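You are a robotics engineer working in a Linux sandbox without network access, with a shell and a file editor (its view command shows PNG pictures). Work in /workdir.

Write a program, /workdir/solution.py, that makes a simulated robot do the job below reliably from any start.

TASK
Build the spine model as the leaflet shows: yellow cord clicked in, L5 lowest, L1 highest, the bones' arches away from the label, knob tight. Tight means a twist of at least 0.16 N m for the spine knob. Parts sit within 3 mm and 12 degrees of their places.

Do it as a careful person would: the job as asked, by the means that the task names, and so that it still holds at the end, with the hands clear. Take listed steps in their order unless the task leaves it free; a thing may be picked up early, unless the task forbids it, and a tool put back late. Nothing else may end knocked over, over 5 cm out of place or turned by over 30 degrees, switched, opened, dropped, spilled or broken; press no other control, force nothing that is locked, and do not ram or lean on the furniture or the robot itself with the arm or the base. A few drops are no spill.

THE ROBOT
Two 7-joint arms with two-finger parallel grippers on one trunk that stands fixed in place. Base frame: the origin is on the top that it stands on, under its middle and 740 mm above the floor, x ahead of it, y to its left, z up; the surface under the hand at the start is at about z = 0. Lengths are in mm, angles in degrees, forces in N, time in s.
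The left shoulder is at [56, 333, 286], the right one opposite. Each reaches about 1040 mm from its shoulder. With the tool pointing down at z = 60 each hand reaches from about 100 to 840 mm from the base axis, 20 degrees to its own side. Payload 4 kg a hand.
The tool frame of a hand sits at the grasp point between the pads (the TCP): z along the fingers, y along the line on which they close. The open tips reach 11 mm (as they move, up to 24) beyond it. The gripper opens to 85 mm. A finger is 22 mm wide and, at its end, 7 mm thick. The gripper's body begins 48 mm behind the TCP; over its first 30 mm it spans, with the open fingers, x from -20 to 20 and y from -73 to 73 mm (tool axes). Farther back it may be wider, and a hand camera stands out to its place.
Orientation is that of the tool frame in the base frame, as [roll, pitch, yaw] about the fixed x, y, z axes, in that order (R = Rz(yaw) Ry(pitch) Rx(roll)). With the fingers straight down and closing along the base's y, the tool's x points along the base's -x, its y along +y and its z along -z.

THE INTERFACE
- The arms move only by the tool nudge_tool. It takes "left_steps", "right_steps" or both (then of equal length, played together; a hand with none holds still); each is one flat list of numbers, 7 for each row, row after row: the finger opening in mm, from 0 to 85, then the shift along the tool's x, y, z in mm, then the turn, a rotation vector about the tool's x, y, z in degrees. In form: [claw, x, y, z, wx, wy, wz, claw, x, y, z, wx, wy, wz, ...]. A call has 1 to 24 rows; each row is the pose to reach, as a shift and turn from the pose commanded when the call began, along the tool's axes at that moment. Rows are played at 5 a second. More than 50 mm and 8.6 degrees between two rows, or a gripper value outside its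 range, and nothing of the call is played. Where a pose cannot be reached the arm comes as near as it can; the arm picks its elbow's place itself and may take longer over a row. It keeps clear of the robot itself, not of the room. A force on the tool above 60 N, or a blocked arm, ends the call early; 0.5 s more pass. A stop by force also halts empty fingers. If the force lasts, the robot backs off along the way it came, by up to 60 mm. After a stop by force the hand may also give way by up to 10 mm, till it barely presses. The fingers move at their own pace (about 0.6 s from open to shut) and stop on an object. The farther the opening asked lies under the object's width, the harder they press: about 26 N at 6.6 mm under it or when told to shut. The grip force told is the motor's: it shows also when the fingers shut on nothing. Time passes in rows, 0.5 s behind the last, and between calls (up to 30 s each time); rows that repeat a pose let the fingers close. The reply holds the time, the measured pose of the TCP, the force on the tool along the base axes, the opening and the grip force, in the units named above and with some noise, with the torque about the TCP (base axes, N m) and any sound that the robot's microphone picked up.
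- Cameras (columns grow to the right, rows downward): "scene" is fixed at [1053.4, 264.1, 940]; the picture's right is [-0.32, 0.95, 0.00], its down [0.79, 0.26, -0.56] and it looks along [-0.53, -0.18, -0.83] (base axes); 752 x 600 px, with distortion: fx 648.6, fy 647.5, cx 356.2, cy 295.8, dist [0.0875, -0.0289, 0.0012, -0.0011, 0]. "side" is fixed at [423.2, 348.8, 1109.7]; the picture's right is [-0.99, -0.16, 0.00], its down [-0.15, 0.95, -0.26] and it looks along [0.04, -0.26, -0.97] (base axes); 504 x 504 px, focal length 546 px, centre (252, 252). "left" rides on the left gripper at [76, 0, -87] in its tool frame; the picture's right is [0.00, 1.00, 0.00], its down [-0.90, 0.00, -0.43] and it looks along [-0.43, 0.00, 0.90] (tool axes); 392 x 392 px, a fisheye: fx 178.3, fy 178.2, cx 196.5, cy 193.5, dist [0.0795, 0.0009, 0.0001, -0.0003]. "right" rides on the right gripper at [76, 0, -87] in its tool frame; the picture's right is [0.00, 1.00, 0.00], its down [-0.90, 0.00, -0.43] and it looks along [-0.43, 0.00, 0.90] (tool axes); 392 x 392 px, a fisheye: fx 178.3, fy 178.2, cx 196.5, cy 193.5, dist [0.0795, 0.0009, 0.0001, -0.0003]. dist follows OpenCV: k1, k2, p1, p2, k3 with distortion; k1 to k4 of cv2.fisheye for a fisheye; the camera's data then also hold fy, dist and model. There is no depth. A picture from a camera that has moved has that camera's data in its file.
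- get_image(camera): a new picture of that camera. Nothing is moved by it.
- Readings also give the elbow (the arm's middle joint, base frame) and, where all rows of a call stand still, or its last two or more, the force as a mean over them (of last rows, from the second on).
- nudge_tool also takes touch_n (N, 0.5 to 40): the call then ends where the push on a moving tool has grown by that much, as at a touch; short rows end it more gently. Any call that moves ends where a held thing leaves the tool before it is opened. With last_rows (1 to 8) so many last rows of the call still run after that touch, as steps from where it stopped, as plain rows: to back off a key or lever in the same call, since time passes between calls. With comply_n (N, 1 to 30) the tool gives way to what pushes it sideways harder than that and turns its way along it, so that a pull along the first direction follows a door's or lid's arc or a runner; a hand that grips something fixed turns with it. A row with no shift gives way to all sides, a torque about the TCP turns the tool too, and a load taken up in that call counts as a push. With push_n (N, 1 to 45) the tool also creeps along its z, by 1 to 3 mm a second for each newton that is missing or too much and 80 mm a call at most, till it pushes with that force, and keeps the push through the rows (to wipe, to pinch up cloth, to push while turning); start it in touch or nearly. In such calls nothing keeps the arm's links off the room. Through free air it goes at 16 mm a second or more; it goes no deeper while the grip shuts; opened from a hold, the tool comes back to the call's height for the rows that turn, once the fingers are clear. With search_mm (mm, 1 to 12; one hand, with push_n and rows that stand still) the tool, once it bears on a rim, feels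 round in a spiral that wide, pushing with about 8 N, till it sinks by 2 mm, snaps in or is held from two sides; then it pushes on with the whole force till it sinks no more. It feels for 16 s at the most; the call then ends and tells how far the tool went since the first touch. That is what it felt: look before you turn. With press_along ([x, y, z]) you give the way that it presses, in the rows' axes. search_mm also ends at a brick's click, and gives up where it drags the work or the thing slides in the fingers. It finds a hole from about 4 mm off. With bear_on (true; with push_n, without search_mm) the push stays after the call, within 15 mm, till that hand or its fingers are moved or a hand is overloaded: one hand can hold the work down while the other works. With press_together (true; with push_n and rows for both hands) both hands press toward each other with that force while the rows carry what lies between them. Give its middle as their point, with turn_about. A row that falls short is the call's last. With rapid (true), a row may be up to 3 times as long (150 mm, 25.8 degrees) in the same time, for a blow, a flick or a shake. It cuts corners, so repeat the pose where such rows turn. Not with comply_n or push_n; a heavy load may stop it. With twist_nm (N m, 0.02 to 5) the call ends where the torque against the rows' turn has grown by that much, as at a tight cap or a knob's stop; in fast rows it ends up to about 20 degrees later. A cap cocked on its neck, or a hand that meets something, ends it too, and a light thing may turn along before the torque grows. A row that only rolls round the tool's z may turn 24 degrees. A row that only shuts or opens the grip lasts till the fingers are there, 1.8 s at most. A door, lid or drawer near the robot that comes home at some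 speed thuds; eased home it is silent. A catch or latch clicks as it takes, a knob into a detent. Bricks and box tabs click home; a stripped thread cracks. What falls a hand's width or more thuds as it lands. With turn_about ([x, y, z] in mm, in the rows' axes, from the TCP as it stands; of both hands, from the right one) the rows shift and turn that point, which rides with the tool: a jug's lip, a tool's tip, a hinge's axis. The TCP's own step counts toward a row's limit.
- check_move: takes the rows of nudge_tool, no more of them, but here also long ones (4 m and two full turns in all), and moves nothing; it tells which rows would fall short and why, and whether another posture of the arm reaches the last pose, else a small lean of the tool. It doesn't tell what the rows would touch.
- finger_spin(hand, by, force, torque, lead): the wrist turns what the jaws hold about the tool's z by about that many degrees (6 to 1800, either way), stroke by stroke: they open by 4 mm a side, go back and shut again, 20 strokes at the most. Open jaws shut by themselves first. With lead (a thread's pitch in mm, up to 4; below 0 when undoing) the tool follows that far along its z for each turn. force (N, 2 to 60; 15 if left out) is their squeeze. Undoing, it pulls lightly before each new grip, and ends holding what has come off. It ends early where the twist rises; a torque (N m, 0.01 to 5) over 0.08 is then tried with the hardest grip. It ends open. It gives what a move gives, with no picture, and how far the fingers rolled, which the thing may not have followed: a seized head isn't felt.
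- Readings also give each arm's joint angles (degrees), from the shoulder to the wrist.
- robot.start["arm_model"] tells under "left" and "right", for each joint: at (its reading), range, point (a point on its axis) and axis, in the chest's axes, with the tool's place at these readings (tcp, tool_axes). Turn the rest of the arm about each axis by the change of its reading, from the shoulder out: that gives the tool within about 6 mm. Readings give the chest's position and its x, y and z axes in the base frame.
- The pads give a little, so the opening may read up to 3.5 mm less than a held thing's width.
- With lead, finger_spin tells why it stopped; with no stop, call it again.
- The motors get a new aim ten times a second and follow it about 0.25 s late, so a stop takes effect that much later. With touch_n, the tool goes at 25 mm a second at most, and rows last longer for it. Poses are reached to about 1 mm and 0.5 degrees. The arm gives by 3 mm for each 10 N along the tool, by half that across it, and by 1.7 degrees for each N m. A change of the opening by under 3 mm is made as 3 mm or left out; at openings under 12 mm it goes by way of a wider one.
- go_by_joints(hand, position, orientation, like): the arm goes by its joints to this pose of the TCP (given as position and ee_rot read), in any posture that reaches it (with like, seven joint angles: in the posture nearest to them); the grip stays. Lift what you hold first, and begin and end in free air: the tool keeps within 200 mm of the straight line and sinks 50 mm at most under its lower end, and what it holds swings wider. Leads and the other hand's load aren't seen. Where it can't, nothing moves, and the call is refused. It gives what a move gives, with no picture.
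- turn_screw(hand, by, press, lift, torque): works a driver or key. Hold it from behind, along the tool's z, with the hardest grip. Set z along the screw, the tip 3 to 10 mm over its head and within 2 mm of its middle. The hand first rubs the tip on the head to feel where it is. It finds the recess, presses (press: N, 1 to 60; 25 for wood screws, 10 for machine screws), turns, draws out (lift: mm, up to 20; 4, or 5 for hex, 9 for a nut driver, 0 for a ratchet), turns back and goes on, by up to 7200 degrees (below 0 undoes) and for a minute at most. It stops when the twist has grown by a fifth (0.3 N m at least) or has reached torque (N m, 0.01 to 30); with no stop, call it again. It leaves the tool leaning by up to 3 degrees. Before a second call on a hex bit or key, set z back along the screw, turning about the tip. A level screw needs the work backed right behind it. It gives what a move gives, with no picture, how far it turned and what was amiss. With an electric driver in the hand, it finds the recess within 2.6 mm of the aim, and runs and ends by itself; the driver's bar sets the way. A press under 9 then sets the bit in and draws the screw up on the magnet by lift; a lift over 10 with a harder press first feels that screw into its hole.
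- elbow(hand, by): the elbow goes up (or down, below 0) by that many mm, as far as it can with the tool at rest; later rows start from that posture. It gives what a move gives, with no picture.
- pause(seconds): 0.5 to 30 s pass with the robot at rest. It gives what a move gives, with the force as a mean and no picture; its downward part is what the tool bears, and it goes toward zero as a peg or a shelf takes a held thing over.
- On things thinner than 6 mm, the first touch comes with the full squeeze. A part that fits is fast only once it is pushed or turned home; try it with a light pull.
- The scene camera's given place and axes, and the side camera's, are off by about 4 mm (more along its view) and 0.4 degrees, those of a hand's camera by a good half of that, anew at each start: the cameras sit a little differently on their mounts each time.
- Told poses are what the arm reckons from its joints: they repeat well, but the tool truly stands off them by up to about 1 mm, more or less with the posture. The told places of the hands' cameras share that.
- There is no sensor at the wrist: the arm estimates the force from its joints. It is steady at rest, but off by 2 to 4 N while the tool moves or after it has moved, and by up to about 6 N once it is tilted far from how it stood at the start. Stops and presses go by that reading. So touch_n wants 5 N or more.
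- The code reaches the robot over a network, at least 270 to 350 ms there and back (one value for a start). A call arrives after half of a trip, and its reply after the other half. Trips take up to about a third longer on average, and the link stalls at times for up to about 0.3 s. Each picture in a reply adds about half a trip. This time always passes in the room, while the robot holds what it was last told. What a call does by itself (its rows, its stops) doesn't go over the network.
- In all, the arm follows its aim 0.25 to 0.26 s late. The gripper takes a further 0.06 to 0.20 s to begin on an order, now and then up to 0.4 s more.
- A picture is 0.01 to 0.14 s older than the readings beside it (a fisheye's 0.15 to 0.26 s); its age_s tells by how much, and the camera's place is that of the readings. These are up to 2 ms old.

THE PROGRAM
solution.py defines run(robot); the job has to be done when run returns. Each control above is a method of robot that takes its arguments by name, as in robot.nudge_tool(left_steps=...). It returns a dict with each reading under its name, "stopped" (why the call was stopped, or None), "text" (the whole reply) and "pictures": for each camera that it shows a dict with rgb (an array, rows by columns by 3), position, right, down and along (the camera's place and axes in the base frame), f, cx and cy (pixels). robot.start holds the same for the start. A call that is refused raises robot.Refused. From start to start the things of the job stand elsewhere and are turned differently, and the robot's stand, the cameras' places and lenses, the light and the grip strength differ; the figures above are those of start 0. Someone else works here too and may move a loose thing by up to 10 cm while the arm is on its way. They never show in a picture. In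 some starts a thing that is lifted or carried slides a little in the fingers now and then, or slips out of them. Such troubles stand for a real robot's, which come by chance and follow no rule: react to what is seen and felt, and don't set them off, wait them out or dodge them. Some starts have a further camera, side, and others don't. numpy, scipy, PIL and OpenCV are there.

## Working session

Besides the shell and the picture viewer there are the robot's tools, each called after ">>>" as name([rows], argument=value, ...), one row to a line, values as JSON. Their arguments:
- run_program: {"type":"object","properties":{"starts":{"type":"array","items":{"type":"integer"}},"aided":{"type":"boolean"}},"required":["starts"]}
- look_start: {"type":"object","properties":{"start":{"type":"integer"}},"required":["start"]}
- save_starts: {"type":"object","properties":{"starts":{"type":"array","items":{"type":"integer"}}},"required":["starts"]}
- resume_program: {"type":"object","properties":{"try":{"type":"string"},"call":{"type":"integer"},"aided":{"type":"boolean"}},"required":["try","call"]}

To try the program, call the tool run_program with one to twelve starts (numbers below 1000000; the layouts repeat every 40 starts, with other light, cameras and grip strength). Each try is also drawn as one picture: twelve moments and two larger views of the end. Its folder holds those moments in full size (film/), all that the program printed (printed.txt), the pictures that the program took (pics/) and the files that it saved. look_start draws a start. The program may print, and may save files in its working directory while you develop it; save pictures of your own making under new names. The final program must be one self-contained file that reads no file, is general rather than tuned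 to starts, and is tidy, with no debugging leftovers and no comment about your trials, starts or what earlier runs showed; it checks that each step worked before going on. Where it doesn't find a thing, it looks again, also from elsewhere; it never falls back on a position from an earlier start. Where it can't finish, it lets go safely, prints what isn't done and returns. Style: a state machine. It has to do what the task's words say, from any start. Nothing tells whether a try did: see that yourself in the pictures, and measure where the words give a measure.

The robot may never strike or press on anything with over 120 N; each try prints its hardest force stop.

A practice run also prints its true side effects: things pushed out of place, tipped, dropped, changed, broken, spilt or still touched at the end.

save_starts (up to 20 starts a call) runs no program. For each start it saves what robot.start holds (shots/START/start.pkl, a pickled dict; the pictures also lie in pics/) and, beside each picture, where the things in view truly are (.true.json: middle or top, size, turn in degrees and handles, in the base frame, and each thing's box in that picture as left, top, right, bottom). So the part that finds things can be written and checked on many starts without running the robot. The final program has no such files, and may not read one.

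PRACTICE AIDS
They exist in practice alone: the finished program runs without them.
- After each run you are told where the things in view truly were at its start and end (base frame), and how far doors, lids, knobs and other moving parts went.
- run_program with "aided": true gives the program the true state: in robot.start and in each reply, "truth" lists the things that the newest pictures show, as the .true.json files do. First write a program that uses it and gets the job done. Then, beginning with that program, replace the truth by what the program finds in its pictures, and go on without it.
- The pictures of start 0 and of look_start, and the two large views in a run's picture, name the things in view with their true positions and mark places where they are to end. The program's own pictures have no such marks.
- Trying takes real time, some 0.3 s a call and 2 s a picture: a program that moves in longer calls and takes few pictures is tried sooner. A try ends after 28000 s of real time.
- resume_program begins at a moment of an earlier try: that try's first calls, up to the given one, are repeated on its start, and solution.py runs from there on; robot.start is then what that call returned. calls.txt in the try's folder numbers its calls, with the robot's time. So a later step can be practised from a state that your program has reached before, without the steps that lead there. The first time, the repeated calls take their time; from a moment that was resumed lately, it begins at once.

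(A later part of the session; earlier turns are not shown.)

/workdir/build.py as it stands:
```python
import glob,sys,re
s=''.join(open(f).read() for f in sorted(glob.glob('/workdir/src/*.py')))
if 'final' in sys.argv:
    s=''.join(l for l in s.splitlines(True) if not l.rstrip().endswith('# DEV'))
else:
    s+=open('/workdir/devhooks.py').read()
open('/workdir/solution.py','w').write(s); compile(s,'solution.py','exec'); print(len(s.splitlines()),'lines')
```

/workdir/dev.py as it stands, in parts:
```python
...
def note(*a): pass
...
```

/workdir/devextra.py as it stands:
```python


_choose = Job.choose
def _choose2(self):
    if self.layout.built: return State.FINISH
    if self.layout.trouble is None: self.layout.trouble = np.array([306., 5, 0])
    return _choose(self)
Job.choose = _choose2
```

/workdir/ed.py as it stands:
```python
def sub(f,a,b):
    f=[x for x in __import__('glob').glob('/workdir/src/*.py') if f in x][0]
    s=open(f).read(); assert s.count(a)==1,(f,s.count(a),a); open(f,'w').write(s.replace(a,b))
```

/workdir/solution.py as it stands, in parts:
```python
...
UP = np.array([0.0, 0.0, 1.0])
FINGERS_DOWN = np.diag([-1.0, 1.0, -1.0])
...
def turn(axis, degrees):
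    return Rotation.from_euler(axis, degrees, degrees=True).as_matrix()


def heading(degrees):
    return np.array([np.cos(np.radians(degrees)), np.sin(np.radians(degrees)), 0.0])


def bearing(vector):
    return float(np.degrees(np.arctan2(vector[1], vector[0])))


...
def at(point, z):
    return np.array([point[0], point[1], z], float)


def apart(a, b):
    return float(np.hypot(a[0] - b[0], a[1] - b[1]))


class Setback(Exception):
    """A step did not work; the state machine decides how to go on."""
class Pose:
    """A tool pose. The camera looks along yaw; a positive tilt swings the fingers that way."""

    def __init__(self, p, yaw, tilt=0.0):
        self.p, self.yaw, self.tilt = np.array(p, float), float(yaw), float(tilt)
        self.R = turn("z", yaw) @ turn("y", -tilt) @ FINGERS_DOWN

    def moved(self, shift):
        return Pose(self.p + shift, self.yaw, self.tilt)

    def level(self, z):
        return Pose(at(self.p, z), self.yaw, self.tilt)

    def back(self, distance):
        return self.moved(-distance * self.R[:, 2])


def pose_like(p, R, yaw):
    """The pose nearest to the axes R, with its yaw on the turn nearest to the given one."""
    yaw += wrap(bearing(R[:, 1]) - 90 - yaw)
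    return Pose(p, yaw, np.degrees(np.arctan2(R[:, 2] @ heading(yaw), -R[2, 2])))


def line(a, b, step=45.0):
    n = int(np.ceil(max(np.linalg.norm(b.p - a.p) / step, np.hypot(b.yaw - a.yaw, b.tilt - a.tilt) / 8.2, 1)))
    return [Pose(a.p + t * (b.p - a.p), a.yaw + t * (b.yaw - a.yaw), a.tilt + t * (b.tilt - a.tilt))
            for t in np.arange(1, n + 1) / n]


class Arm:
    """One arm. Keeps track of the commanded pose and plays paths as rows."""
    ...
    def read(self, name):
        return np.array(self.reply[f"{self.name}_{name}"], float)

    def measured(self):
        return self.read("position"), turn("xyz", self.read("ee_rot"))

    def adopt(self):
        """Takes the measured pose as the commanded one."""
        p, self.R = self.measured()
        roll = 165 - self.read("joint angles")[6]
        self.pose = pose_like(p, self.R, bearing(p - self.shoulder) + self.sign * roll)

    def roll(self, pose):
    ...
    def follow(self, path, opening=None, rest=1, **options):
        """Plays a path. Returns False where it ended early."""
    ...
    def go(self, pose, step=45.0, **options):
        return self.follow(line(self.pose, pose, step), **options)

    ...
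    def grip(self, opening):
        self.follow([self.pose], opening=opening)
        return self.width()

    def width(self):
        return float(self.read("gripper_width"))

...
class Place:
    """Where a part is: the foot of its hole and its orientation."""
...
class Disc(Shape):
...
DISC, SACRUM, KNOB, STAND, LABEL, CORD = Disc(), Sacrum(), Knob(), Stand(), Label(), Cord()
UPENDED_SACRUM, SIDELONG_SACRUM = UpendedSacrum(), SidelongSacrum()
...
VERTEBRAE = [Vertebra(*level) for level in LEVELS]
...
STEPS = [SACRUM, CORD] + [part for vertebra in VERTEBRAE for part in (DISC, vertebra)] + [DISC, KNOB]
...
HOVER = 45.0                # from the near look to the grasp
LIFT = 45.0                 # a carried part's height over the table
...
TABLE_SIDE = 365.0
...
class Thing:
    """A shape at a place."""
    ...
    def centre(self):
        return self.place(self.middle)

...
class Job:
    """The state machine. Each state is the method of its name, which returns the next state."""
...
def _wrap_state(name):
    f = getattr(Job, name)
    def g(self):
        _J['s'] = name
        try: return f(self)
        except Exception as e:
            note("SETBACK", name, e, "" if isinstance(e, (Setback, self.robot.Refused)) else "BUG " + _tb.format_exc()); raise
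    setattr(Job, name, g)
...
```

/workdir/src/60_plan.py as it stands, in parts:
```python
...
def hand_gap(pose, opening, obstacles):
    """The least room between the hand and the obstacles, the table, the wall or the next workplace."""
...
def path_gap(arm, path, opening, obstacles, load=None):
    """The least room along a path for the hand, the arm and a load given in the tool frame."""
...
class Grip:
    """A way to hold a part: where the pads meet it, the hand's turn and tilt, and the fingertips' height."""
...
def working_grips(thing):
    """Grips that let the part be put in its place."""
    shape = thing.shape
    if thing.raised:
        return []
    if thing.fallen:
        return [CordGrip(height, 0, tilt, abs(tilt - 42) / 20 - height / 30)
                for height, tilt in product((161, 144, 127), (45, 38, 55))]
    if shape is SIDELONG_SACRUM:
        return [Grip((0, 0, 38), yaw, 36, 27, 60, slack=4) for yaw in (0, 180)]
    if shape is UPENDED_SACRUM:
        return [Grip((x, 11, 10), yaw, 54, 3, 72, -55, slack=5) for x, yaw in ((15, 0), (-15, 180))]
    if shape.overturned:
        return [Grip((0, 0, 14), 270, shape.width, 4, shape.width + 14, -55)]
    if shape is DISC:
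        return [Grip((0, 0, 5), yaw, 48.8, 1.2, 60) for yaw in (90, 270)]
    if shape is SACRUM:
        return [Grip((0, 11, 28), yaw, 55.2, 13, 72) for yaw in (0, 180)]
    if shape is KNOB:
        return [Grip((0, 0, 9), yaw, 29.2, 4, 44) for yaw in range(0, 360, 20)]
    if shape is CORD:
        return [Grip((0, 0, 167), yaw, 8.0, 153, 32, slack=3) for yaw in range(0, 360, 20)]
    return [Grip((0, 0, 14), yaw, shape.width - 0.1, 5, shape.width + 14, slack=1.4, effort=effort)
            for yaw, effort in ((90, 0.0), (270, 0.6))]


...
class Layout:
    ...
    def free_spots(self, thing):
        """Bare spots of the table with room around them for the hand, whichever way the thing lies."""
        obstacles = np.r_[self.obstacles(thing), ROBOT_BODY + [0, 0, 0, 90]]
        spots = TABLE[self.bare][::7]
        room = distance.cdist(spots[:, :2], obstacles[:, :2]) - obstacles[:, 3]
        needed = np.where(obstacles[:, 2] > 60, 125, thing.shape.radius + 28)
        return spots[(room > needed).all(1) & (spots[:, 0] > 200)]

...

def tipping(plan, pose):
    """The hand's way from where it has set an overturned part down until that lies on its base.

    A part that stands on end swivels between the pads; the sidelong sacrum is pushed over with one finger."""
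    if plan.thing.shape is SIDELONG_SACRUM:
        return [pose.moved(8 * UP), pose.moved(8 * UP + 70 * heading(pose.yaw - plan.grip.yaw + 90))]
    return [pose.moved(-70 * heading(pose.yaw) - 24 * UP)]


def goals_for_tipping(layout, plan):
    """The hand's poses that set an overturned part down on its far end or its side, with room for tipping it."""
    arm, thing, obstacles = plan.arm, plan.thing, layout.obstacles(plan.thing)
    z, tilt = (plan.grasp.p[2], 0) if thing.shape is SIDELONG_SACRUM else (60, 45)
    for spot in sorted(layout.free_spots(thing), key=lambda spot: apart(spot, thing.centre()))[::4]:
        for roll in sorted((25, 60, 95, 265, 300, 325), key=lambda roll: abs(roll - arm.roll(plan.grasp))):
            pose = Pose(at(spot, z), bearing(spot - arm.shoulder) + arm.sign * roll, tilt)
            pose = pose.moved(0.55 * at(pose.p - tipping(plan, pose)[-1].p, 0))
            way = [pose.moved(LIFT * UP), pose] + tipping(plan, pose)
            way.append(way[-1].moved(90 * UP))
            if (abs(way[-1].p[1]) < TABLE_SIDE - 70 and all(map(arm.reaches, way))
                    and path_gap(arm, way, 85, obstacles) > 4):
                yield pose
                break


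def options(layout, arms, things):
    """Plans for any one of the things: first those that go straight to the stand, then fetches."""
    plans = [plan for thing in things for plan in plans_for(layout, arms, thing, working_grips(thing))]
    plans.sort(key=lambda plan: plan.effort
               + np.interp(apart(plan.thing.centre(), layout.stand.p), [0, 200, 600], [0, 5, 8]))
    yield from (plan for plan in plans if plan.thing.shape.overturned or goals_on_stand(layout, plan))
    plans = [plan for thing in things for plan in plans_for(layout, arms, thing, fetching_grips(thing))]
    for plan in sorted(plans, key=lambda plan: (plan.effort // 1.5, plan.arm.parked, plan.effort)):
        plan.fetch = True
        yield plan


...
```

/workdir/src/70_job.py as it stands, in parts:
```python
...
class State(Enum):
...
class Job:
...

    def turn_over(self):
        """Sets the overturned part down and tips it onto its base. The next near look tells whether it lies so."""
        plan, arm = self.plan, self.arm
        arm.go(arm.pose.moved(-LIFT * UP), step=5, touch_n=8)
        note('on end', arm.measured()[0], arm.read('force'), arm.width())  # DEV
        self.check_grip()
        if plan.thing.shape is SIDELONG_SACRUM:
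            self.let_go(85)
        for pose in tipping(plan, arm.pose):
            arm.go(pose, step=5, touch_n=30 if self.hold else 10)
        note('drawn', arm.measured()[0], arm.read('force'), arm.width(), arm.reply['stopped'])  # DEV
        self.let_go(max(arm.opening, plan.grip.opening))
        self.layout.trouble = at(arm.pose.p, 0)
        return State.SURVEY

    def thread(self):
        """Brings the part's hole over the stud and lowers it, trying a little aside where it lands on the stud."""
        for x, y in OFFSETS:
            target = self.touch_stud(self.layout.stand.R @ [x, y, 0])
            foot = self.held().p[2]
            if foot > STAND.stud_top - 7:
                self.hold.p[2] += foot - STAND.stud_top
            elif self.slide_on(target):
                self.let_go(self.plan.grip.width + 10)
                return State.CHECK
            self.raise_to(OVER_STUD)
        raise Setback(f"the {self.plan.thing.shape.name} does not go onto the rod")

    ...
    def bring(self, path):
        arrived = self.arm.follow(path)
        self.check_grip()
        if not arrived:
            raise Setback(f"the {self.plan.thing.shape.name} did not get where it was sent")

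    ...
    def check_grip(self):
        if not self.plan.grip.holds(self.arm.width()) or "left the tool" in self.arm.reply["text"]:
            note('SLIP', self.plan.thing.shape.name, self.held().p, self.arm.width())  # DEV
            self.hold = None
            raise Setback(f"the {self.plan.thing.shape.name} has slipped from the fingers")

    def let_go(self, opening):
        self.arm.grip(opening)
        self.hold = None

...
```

>>> resume_program(try="046_start88892", call=72)

```text
start 88892: the program ran to its end; ended at 1237 s after 489 calls; force stops 0; side effects: none; picture: runs/047_start88892/film.png
truly, at the start (base frame, mm): spine stand middle [391.0, 104.0, 121.0], turned 93.0 degrees; sacrum middle [136.0, 239.0, 18.0], turned 84.0 degrees; spinal disc middle [278.0, 165.0, 5.0], turned 151.0 degrees; vertebra middle [318.0, -117.0, 15.0], turned -9.0 degrees; spinal disc middle [406.0, -49.0, 5.0], turned 81.0 degrees; vertebra middle [676.0, 161.0, 15.0], turned -33.0 degrees; spinal disc middle [142.0, -167.0, 5.0], turned 106.0 degrees; vertebra middle [530.0, 35.0, 15.0], turned -72.0 degrees; spinal disc middle [152.0, 103.0, 5.0], turned -110.0 degrees; vertebra middle [515.0, -101.0, 15.0], turned 171.0 degrees; spinal disc middle [285.0, -207.0, 5.0], turned -176.0 degrees; vertebra middle [680.0, 32.0, 15.0], turned 100.0 degrees; spinal disc middle [269.0, 86.0, 5.0], turned 38.0 degrees; yellow nerve cord middle [181.0, 7.0, 96.0], turned -118.0 degrees; spine knob middle [105.0, -26.0, 8.0], turned -6.0 degrees; leaflet middle [621.0, -303.0, 133.0], turned -179.0 degrees
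truly, at the end (base frame, mm): spine stand middle [391.0, 104.0, 121.0], turned 93.0 degrees; sacrum middle [529.0, 253.0, 27.0], turned -104.0 degrees; spinal disc middle [278.0, 165.0, 5.0], turned 151.0 degrees; vertebra middle [318.0, -117.0, 15.0], turned -9.0 degrees; spinal disc middle [406.0, -49.0, 5.0], turned 81.0 degrees; vertebra middle [676.0, 161.0, 15.0], turned -33.0 degrees; spinal disc middle [142.0, -167.0, 5.0], turned 106.0 degrees; vertebra middle [530.0, 35.0, 15.0], turned -72.0 degrees; spinal disc middle [152.0, 103.0, 5.0], turned -110.0 degrees; vertebra middle [515.0, -101.0, 15.0], turned 171.0 degrees; spinal disc middle [285.0, -207.0, 5.0], turned -176.0 degrees; vertebra middle [680.0, 32.0, 15.0], turned 100.0 degrees; spinal disc middle [269.0, 86.0, 5.0], turned 38.0 degrees; yellow nerve cord middle [181.0, 7.0, 96.0], turned -118.0 degrees; spine knob middle [105.0, -26.0, 8.0], turned -6.0 degrees; muscle stimulator middle [195.0, -790.0, 37.0], turned 0.0 degrees
The sacrum seems to have been moved.
The sacrum has overturned.
Setback in pick: the sacrum has slipped from the fingers.
The sacrum has overturned.
The sacrum has overturned.
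The sacrum has overturned.
The sacrum has overturned.
The sacrum has overturned.
The sacrum has overturned.
Setback in choose: no headway with the sacrum.
Setback in choose: no headway with the sacrum.
Setback in choose: no headway with the sacrum.
Setback in choose: no headway with the sacrum.
Setback in choose: no headway with the sacrum.
Setback in choose: no headway with the sacrum.
Setback in choose: no headway with the sacrum.
Setback in choose: no headway with the sacrum.
Not done: sacrum, cord, disc, L5, disc, L4, disc, L3, disc, L2, disc, L1, disc, knob.
```

```bash
cd /workdir; grep -v "stand \[\|cord scores\|drift" runs/047_start88892/log.txt | cut -c1-190 | head -60
```

```text
184 p4 survey 5 [394.4 106.3 0.00] 91.5 leaflet 0.91 [628.0 -208.0 0.00] 180.0 ((disc [144.5 -164.7]) (disc [271.1 88.5]) (disc [288.2 -205.8]) (disc [408.4 -50.5]) (disc [281.0 167.9]) (dis
184 p4 plan sacrum left  [0.00 11.0 28.0] 0.00 0.00 [527.1 300.7 32.9] 223.3 [383.4 106.0 287.9] 126.2 5 25 [26.3 35.0 -41.5 61.4 22.3 90.4 27.8]
234 p12 mount [-0.12 -1.17 2.03 -0.40 0.28 -0.23] 0.17 ((disc 8) (disc 6) (disc 5) (disc 5) (disc 5) (disc 5) (L5 5))
234 p12 plan sacrum left  [0.00 11.0 28.0] 0.00 0.00 [527.1 300.7 32.9] 223.3 [383.4 106.0 287.9] 126.2 5 25 [84.0 22.9 72.5 93.6 -22.4 79.6 -75.5]
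241 p13 MOVED sacrum [527.1 300.7 0.00]
275 p21 survey 8 [391.5 105.0 0.00] 92.8 leaflet 0.90 [624.0 -204.0 0.00] 180.0 ((disc [142.4 -166.0]) (disc [269.4 87.2]) (disc [278.5 166.1]) (disc [285.5 -206.7]) (disc [406.7 -47.0]) (di
275 p21 plan sacrum left  [0.00 11.0 28.0] 0.00 0.00 [521.8 299.0 32.9] 224.4 [380.5 104.5 287.9] 127.9 5 25 [58.2 30.5 22.0 62.5 -10.8 88.8 51.0]
306 p23 shares (None 0.66) None
309 p23 plan sacrum left  [0.00 0.00 38.0] 0.00 0.00 [518.1 301.9 50.0] 47.3 [542.5 287.7 95.0] 94.6 0 7 [39.1 27.7 57.0 81.7 -23.2 82.8 -23.2]
318 p25 near sacrum [-2.68 -0.73 0.00] 2.50 0.70
324 p25 grip sacrum 35.9 [0.81 -0.65 0.69]
325 p25   short left [515.4 301.1 95.0] 49.9 0.00 [515.8 300.9 95.4] [13.9 34.9 15.7 102.2 -13.1 44.5 141.8] [296.0 277.1 629.9] 0, 0.0, 1.0]]
stopped in row 4 (left hand): the held thing left the tool; the commanded pose is now the measured one
325 p25   reply pick [515.8 300.9 95.4] 0.00 (stopped in row 4 (left hand): the held thing left the tool; the commanded pose is now the measured one)
325 p25 SLIP sacrum [515.9 300.7 44.7] 0.00
325 p25 SETBACK pick the sacrum has slipped from the fingers 
358 p33 survey 8 [391.9 105.6 0.00] 92.4 leaflet 0.90 [624.0 -204.0 0.00] 180.0 ((disc [269.2 86.7]) (disc [278.7 166.1]) (disc [406.9 -47.7]) (disc [142.8 -166.3]) (disc [151.4 103.6]) (dis
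358 p33 plan sacrum left  [0.00 11.0 28.0] 0.00 0.00 [520.2 303.4 32.9] 232.6 [380.9 105.2 287.9] 127.4 5 26 [38.9 30.8 -14.5 61.6 7.50 88.5 38.4]
383 p35 shares (None 0.67) None
386 p35 plan sacrum left  [0.00 0.00 38.0] 0.00 0.00 [516.5 306.5 50.0] 48.1 [554.5 292.2 95.0] 94.6 0 7 [16.9 21.5 20.6 81.0 -7.70 78.8 -45.2]
396 p37 near sacrum [-2.71 -1.66 0.00] 1.82 0.67
402 p37 grip sacrum 36.3 [-0.24 -0.04 0.89]
408 p37 on end [554.7 291.8 51.4] [-0.60 -1.00 4.80] 35.9
415 p37 drawn [484.3 291.6 58.3] [2.90 0.00 0.10] 85.3 None
448 p45 survey 8 [391.9 105.9 0.00] 92.0 leaflet 0.90 [624.0 -204.0 0.00] 180.0 ((disc [279.1 166.1]) (disc [406.7 -47.9]) (disc [142.2 -166.8]) (disc [285.5 -206.7]) (disc [269.2 86.7]) (di
448 p45 plan sacrum left  [0.00 11.0 28.0] 0.00 0.00 [514.1 296.4 32.9] 97.9 [380.9 105.5 287.9] 127.0 5 15 [39.3 30.4 -13.7 62.2 7.10 87.9 38.5]
471 p47 shares (None 0.53) None
474 p47 plan sacrum left  [0.00 0.00 38.0] 0.00 0.00 [508.7 293.1 50.0] 96.0 [546.5 292.1 95.0] 94.6 0 2 [-2.20 20.8 -9.10 81.3 3.30 78.0 79.1]
479 p49 near sacrum [-0.22 1.94 0.00] -0.09 0.71
484 p49 grip sacrum 36.3 [0.45 0.11 1.09]
490 p49 on end [547.0 292.1 51.6] [0.50 0.10 1.80] 35.9
497 p49 drawn [476.3 291.6 57.9] [2.20 0.30 0.00] 85.3 None
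530 p57 survey 8 [392.0 105.6 0.00] 92.2 leaflet 0.90 [624.0 -204.0 0.00] 180.0 ((disc [269.7 86.9]) (disc [278.6 165.9]) (disc [406.7 -47.4]) (disc [286.3 -206.8]) (disc [151.5 103.7]) (dis
530 p57 plan sacrum left  [0.00 11.0 28.0] 0.00 0.00 [507.9 289.9 32.9] 274.2 [381.0 105.2 287.9] 127.2 5 31 [34.5 31.8 -23.5 61.6 12.3 88.8 34.9]
556 p59 shares (None 0.66) None
559 p59 plan sacrum left  [0.00 0.00 38.0] 0.00 0.00 [501.6 291.7 50.0] 94.0 [470.0 302.2 95.0] 264.5 0 22 [18.3 20.0 19.6 83.0 -6.90 78.2 -87.3]
568 p61 near sacrum [-0.96 -1.59 0.00] 2.04 0.58
574 p61 grip sacrum 35.9 [0.09 -0.24 0.89]
584 p61 on end [470.2 302.1 51.1] [0.90 -1.40 2.30] 35.9
591 p61 drawn [539.4 291.2 58.1] [0.20 0.70 -0.90] 85.3 None
629 p69 survey 8 [391.9 105.6 0.00] 92.5 leaflet 0.90 [624.0 -204.0 0.00] 180.0 ((disc [269.4 87.0]) (disc [278.7 166.0]) (disc [406.6 -47.8]) (disc [142.4 -167.4]) (disc [285.8 -207.4]) (di
629 p69 plan sacrum left  [0.00 11.0 28.0] 0.00 0.00 [511.3 296.5 32.9] 80.6 [380.9 105.1 287.9] 127.5 5 17 [46.2 29.7 -0.60 62.4 0.50 87.6 43.3]
653 p71 shares (None 0.75) None
656 p71 plan sacrum left  [0.00 0.00 38.0] 0.00 0.00 [514.8 297.3 50.0] 264.1 [478.3 283.8 95.0] 264.5 0 2 [5.60 20.0 2.30 82.1 -0.90 77.8 100.3]
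666 p73 near sacrum [0.64 -0.15 0.00] 1.81 0.67
671 p73 grip sacrum 36.3 [-0.77 -0.09 1.29]
677 p73 on end [478.1 283.8 51.6] [2.10 -0.60 3.30] 35.9
684 p73 drawn [546.4 269.1 58.7] [-0.40 -0.80 0.70] 85.3 None
722 p81 survey 8 [391.8 105.8 0.00] 92.1 leaflet 0.90 [624.0 -204.0 0.00] 180.0 ((disc [269.3 86.9]) (disc [278.8 165.9]) (disc [406.9 -47.7]) (disc [286.2 -206.6]) (disc [142.5 -167.3]) (di
722 p81 plan sacrum left  [0.00 11.0 28.0] 0.00 0.00 [518.5 275.1 32.9] 82.6 [380.8 105.4 287.9] 127.1 5 17 [43.8 29.9 -5.00 62.0 2.50 88.1 41.9]
744 p83 shares (None 0.47) None
746 p83 plan sacrum left  [0.00 0.00 38.0] 0.00 0.00 [521.4 272.9 50.0] 264.2 [482.5 272.8 95.0] 264.5 0 2 [5.40 21.3 -1.50 80.3 0.30 78.3 97.0]
756 p85 near sacrum [1.22 1.80 0.00] 2.04 0.70
762 p85 grip sacrum 36.3 [-0.04 -0.04 1.29]
768 p85 on end [482.3 272.8 51.3] [1.70 -0.50 1.90] 35.9
775 p85 drawn [550.4 256.9 58.4] [-1.40 0.70 -1.00] 85.3 None
813 p93 survey 8 [391.8 105.4 0.00] 92.4 leaflet 0.90 [624.0 -204.0 0.00] 180.0 ((disc [269.3 86.8]) (disc [278.7 165.9]) (disc [406.6 -47.9]) (disc [142.8 -166.4]) (disc [286.1 -206.7]) (di
813 p93 plan sacrum left  [0.00 11.0 28.0] 0.00 0.00 [519.2 264.7 32.9] 78.2 [380.8 105.0 287.9] 127.5 5 17 [42.4 30.0 -7.60 62.2 3.70 87.8 40.8]
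835 p95 shares (None 0.62) None
838 p95 plan sacrum left  [0.00 0.00 38.0] 0.00 0.00 [524.9 262.1 50.0] 263.6 [486.7 265.4 95.0] 264.6 0 2 [2.80 21.9 -7.40 79.6 2.60 78.6 99.4]
```

```bash
cd /workdir; cat > /tmp/e.py <<'EOF'
from ed import sub
sub('motion','''    """A tool pose. The camera looks along yaw; a positive tilt swings the fingers that way."""

    def __init__(self, p, yaw, tilt=0.0):
        self.p, self.yaw, self.tilt = np.array(p, float), float(yaw), float(tilt)
        self.R = turn("z", yaw) @ turn("y", -tilt) @ FINGERS_DOWN

    def moved(self, shift):
        return Pose(self.p + shift, self.yaw, self.tilt)

    def level(self, z):
        return Pose(at(self.p, z), self.yaw, self.tilt)
''','''    """A tool pose. The camera looks along yaw; a positive tilt swings the fingers that way, a bank to the side."""

    def __init__(self, p, yaw, tilt=0.0, bank=0.0):
        self.p, self.yaw, self.tilt, self.bank = np.array(p, float), float(yaw), float(tilt), float(bank)
        self.R = turn("z", yaw) @ turn("x", bank) @ turn("y", -tilt) @ FINGERS_DOWN

    def moved(self, shift):
        return Pose(self.p + shift, self.yaw, self.tilt, self.bank)

    def banked(self, bank):
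        return Pose(self.p, self.yaw, self.tilt, bank)

    def level(self, z):
        """The pose at that height, with both fingers level."""
        return Pose(at(self.p, z), self.yaw, self.tilt)
''')
sub('motion','''    n = int(np.ceil(max(np.linalg.norm(b.p - a.p) / step, np.hypot(b.yaw - a.yaw, b.tilt - a.tilt) / 8.2, 1)))
    return [Pose(a.p + t * (b.p - a.p), a.yaw + t * (b.yaw - a.yaw), a.tilt + t * (b.tilt - a.tilt))
            for t in np.arange(1, n + 1) / n]
''','''    angles = np.array([a.yaw, a.tilt, a.bank])
    change = [b.yaw, b.tilt, b.bank] - angles
    n = int(np.ceil(max(np.linalg.norm(b.p - a.p) / step, np.linalg.norm(change) / 8.2, 1)))
    return [Pose(a.p + t * (b.p - a.p), *(angles + t * change)) for t in np.arange(1, n + 1) / n]
''')
sub('motion','''        roll = 165 - self.read("joint angles")[6]
        self.pose = pose_like(p, self.R, bearing(p - self.shoulder) + self.sign * roll)
''','''        roll, bank = 165 - self.read("joint angles")[6], np.degrees(np.arcsin(self.R[2, 1]))
        self.pose = pose_like(p, self.R, bearing(p - self.shoulder) + self.sign * roll).banked(bank * (abs(bank) > 3))
''')
sub('plan','''Grip((0, 0, 38), yaw, 36, 27, 60, slack=4)''','''Grip((0, 0, 38), yaw, 36, 27, 50, slack=4)''')
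s=open('src/60_plan.py').read(); a=s.index('def tipping'); b=s.index('def options')
s=s[:a]+'''def tipping(plan, pose):
    """The hand's poses over, at and after setting an overturned part down so that it comes to lie on its base.

    The sidelong sacrum is leaned past its balance; a part that stands on end swivels between the pads."""
    if plan.thing.shape is SIDELONG_SACRUM:
        pose = pose.banked(-47 * np.cos(np.radians(plan.grip.yaw)))
        return [pose.moved(LIFT * UP), pose, pose.back(HOVER)]
    return [pose.moved(LIFT * UP), pose, pose.moved(-70 * heading(pose.yaw) - 24 * UP)]


def goals_for_tipping(layout, plan):
    """The hand's poses that hold an overturned part on its side or its far end, with room for tipping it."""
    arm, thing, obstacles = plan.arm, plan.thing, layout.obstacles(plan.thing)
    ahead, z, tilt = (0, 44, 0) if thing.shape is SIDELONG_SACRUM else (40, 60, 45)
    for spot in sorted(layout.free_spots(thing), key=lambda spot: apart(spot, thing.centre()))[::4]:
        for roll in sorted((25, 60, 95, 265, 300, 325), key=lambda roll: abs(roll - arm.roll(plan.grasp))):
            yaw = bearing(spot - arm.shoulder) + arm.sign * roll
            pose = Pose(at(spot, z) + ahead * heading(yaw), yaw, tilt)
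            way = tipping(plan, pose)
            way.append(way[2].level(way[2].p[2] + 90))
            if (abs(way[2].p[1]) < TABLE_SIDE - 70 and all(map(arm.reaches, way))
                    and path_gap(arm, way, plan.grip.opening, obstacles) > 4):
                yield pose
                break


'''+s[b:]
open('src/60_plan.py','w').write(s)
s=open('src/70_job.py').read(); a=s.index('    def turn_over'); b=s.index('    def thread')
s=s[:a]+'''    def turn_over(self):
        """Sets the overturned part down so that it tips onto its base. The next near look tells whether it has."""
        plan, arm = self.plan, self.arm
        over, down, away = tipping(plan, arm.pose.moved(-LIFT * UP))
        self.bring(line(arm.pose, over))
        arm.go(down, step=5, touch_n=8)
        note('on end', arm.measured()[0], arm.read('force'), arm.width())  # DEV
        self.check_grip()
        if plan.thing.shape is SIDELONG_SACRUM:
            self.let_go(plan.grip.opening)
        arm.go(arm.pose.moved(away.p - down.p), step=5, touch_n=30)
        note('drawn', arm.measured()[0], arm.read('force'), arm.width(), arm.reply['stopped'])  # DEV
        self.let_go(plan.grip.opening)
        self.layout.trouble = at(arm.pose.p, 0)
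        return State.SURVEY

'''+s[b:]
open('src/70_job.py','w').write(s)
EOF
python /tmp/e.py; python build.py; cat devextra.py >> solution.py; cat > /tmp/b.py <<'EOF'
from dev import *
class P_: pass
pl=P_(); pl.thing=Thing(SIDELONG_SACRUM,Place([0,0,0])); pl.grip=working_grips(pl.thing)[0]
for q in tipping(pl,Pose([500,100,44],30)): print(q.p,q.bank,hand_gap(q,50,np.array([[0,0,0,1.]])), q.R[:,1], np.degrees(np.arcsin(q.R[2,1])))
EOF
python - < /tmp/b.py
```

```text
2057 lines
[500. 100.  89.] -47.0 57.52361285203271 [-0.34099918  0.59062791 -0.7313537 ] -47.0
[500. 100.  44.] -47.0 12.523612852032713 [-0.34099918  0.59062791 -0.7313537 ] -47.0
[483.54454171 128.50168981  74.6899262 ] -47.0 43.21353905484516 [-0.34099918  0.59062791 -0.7313537 ] -47.0
```

>>> resume_program(try="046_start88892", call=72)

```text
start 88892: the program ran to its end; ended at 468 s after 126 calls; force stops 0; side effects: none; picture: runs/048_start88892/film.png
truly, at the start (base frame, mm): spine stand middle [391.0, 104.0, 121.0], turned 93.0 degrees; sacrum middle [136.0, 239.0, 18.0], turned 84.0 degrees; spinal disc middle [278.0, 165.0, 5.0], turned 151.0 degrees; vertebra middle [318.0, -117.0, 15.0], turned -9.0 degrees; spinal disc middle [406.0, -49.0, 5.0], turned 81.0 degrees; vertebra middle [676.0, 161.0, 15.0], turned -33.0 degrees; spinal disc middle [142.0, -167.0, 5.0], turned 106.0 degrees; vertebra middle [530.0, 35.0, 15.0], turned -72.0 degrees; spinal disc middle [152.0, 103.0, 5.0], turned -110.0 degrees; vertebra middle [515.0, -101.0, 15.0], turned 171.0 degrees; spinal disc middle [285.0, -207.0, 5.0], turned -176.0 degrees; vertebra middle [680.0, 32.0, 15.0], turned 100.0 degrees; spinal disc middle [269.0, 86.0, 5.0], turned 38.0 degrees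; yellow nerve cord middle [181.0, 7.0, 96.0], turned -118.0 degrees; spine knob middle [105.0, -26.0, 8.0], turned -6.0 degrees; leaflet middle [621.0, -303.0, 133.0], turned -179.0 degrees
truly, at the end (base frame, mm): spine stand middle [391.0, 104.0, 121.0], turned 93.0 degrees; sacrum middle [380.0, 103.0, 38.0], turned 93.0 degrees; spinal disc middle [278.0, 165.0, 5.0], turned 151.0 degrees; vertebra middle [318.0, -117.0, 15.0], turned -9.0 degrees; spinal disc middle [406.0, -49.0, 5.0], turned 81.0 degrees; vertebra middle [676.0, 161.0, 15.0], turned -33.0 degrees; spinal disc middle [142.0, -167.0, 5.0], turned 106.0 degrees; vertebra middle [530.0, 35.0, 15.0], turned -72.0 degrees; spinal disc middle [152.0, 103.0, 5.0], turned -110.0 degrees; vertebra middle [515.0, -101.0, 15.0], turned 171.0 degrees; spinal disc middle [285.0, -207.0, 5.0], turned -176.0 degrees; vertebra middle [680.0, 32.0, 15.0], turned 100.0 degrees; spinal disc middle [269.0, 86.0, 5.0], turned 38.0 degrees; yellow nerve cord middle [181.0, 7.0, 96.0], turned -118.0 degrees; spine knob middle [105.0, -26.0, 8.0], turned -6.0 degrees; muscle stimulator middle [195.0, -790.0, 37.0], turned 0.0 degrees
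The sacrum seems to have been moved.
The sacrum has overturned.
Not done: cord, disc, L5, disc, L4, disc, L3, disc, L2, disc, L1, disc, knob.
```

```bash
cd /workdir; rm -rf src_bak9; cp -r src src_bak9; cat > devdrop2.py <<'EOF'


import random
_X = dict(todo=[KNOB] * 4 + [VERTEBRAE[0]] * 2 + [VERTEBRAE[2]] * 2 + [DISC] * 2 + [SACRUM] * 2, open=None, rnd=None)
_carry, _choose, _giveup, _look3 = Job.carry, Job.choose, Job.give_up, Arm.look
_get = None
def _close(self, how):
    if _X['open']:
        note('RESULT', _X['open'].name, how, 'setbacks', self.setbacks, 'choices', self.choices)
    _X['open'] = None
    self.setbacks = self.choices = 0; self.layout.ghosts = []; self.reviewed = False
def _choose2(self):
    if self.layout.built: note('BUILT'); return State.FINISH
    shape = _X['open'] or (_X['todo'] + [None])[0]
    if shape is None: return State.FINISH
    STEPS.remove(shape); STEPS.insert(0, shape)
    if shape is DISC and _X['open']:
        moved = [t for t in self.layout.loose if t.shape is DISC and min(apart(t.centre(), c) for c in _X['others']) > 15]
        keep = self.layout.loose
        self.layout.loose = keep
        if not moved: raise Setback('dropped disc not seen')
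        for t in keep:
            if t.shape is DISC and t not in moved: t.shape = _OTHER
        try: return _choose(self)
        finally:
            for t in keep:
                if t.shape is _OTHER: t.shape = DISC
    return _choose(self)
_OTHER = Disc(); _OTHER.name = 'other'
def _carry2(self):
    arm, plan, layout = self.arm, self.plan, self.layout
    if plan.fetch or plan.thing.shape.overturned or self.hold is None: return _carry(self)
    _close(self, 'picked')
    rnd = _X['rnd'] = _X['rnd'] or random.Random(int(layout.stand.p[0] * 10))
    path = line(arm.pose, plan.way_out[1]) + plan.way_out[2:]
    if not _X['todo'] or _X['todo'][0] is not plan.thing.shape:
        plan.thing.place = plan.thing.place
        arm.go(arm.pose.moved((0.5 - LIFT) * UP), step=5, touch_n=8); self.let_go(plan.grip.opening); layout.trouble = None
        return State.CHOOSE
    _X['open'] = _X['todo'].pop(0)
    _X['others'] = [t.centre() for t in layout.loose if t.shape is DISC and t is not plan.thing]
    ks = [k for k, q in enumerate(path) if q.p[2] > 140 and apart(q.p, layout.stand.p) > 25] or [len(path) - 2]
    k = rnd.choice(ks); first = max(k - 10, 0)
    if first: arm.follow(path[:first], rest=0)
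    part = (path + [path[-1]] * 2)[first:k + 2]
    key = f'{arm.name}_steps'
    rows = np.array(arm.rows(part)[key]).reshape(-1, 7)
    rows[k - first:, 0] = min(plan.grip.width + 12, 85)
    arm.reply = self.robot.nudge_tool(**{key: rows.ravel().tolist()})
    arm.adopt(); arm.opening = rows[-1, 0]
    note('DROP', plan.thing.shape.name, path[k].p, apart(path[k].p, layout.stand.p))
    self.hold = None
    raise Setback('test release')
def _giveup2(self):
    shape = _X['open'] or _X['todo'][0]
    note('FAIL', shape.name); _close(self, 'FAILED')
    _X['todo'] = [s for s in _X['todo'] if s is not shape]
    if self.hold is not None: return _giveup(self)
    self.layout.trouble = None
    return State.SURVEY if _X['todo'] else State.FINISH
Job.carry, Job.choose, Job.give_up = _carry2, _choose2, _giveup2
_wrap_state('carry')
_run = run
def run(robot):
    get = robot.get_image
    def get2(**k):
        r = get(**k); _TR[len(_PICS)] = r.get('truth'); return r
    class R:
        def __getattr__(self, n): return get2 if n == 'get_image' else getattr(robot, n)
    _run(R()); _pk.dump(_TR, open('truths.pkl', 'wb'))
_TR = {}
import builtins
def print(*a): pass
EOF
python build.py; cat devdrop2.py >> solution.py; python -c "compile(open('/workdir/solution.py').read(),'s','exec')"
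```

```text
2057 lines
```

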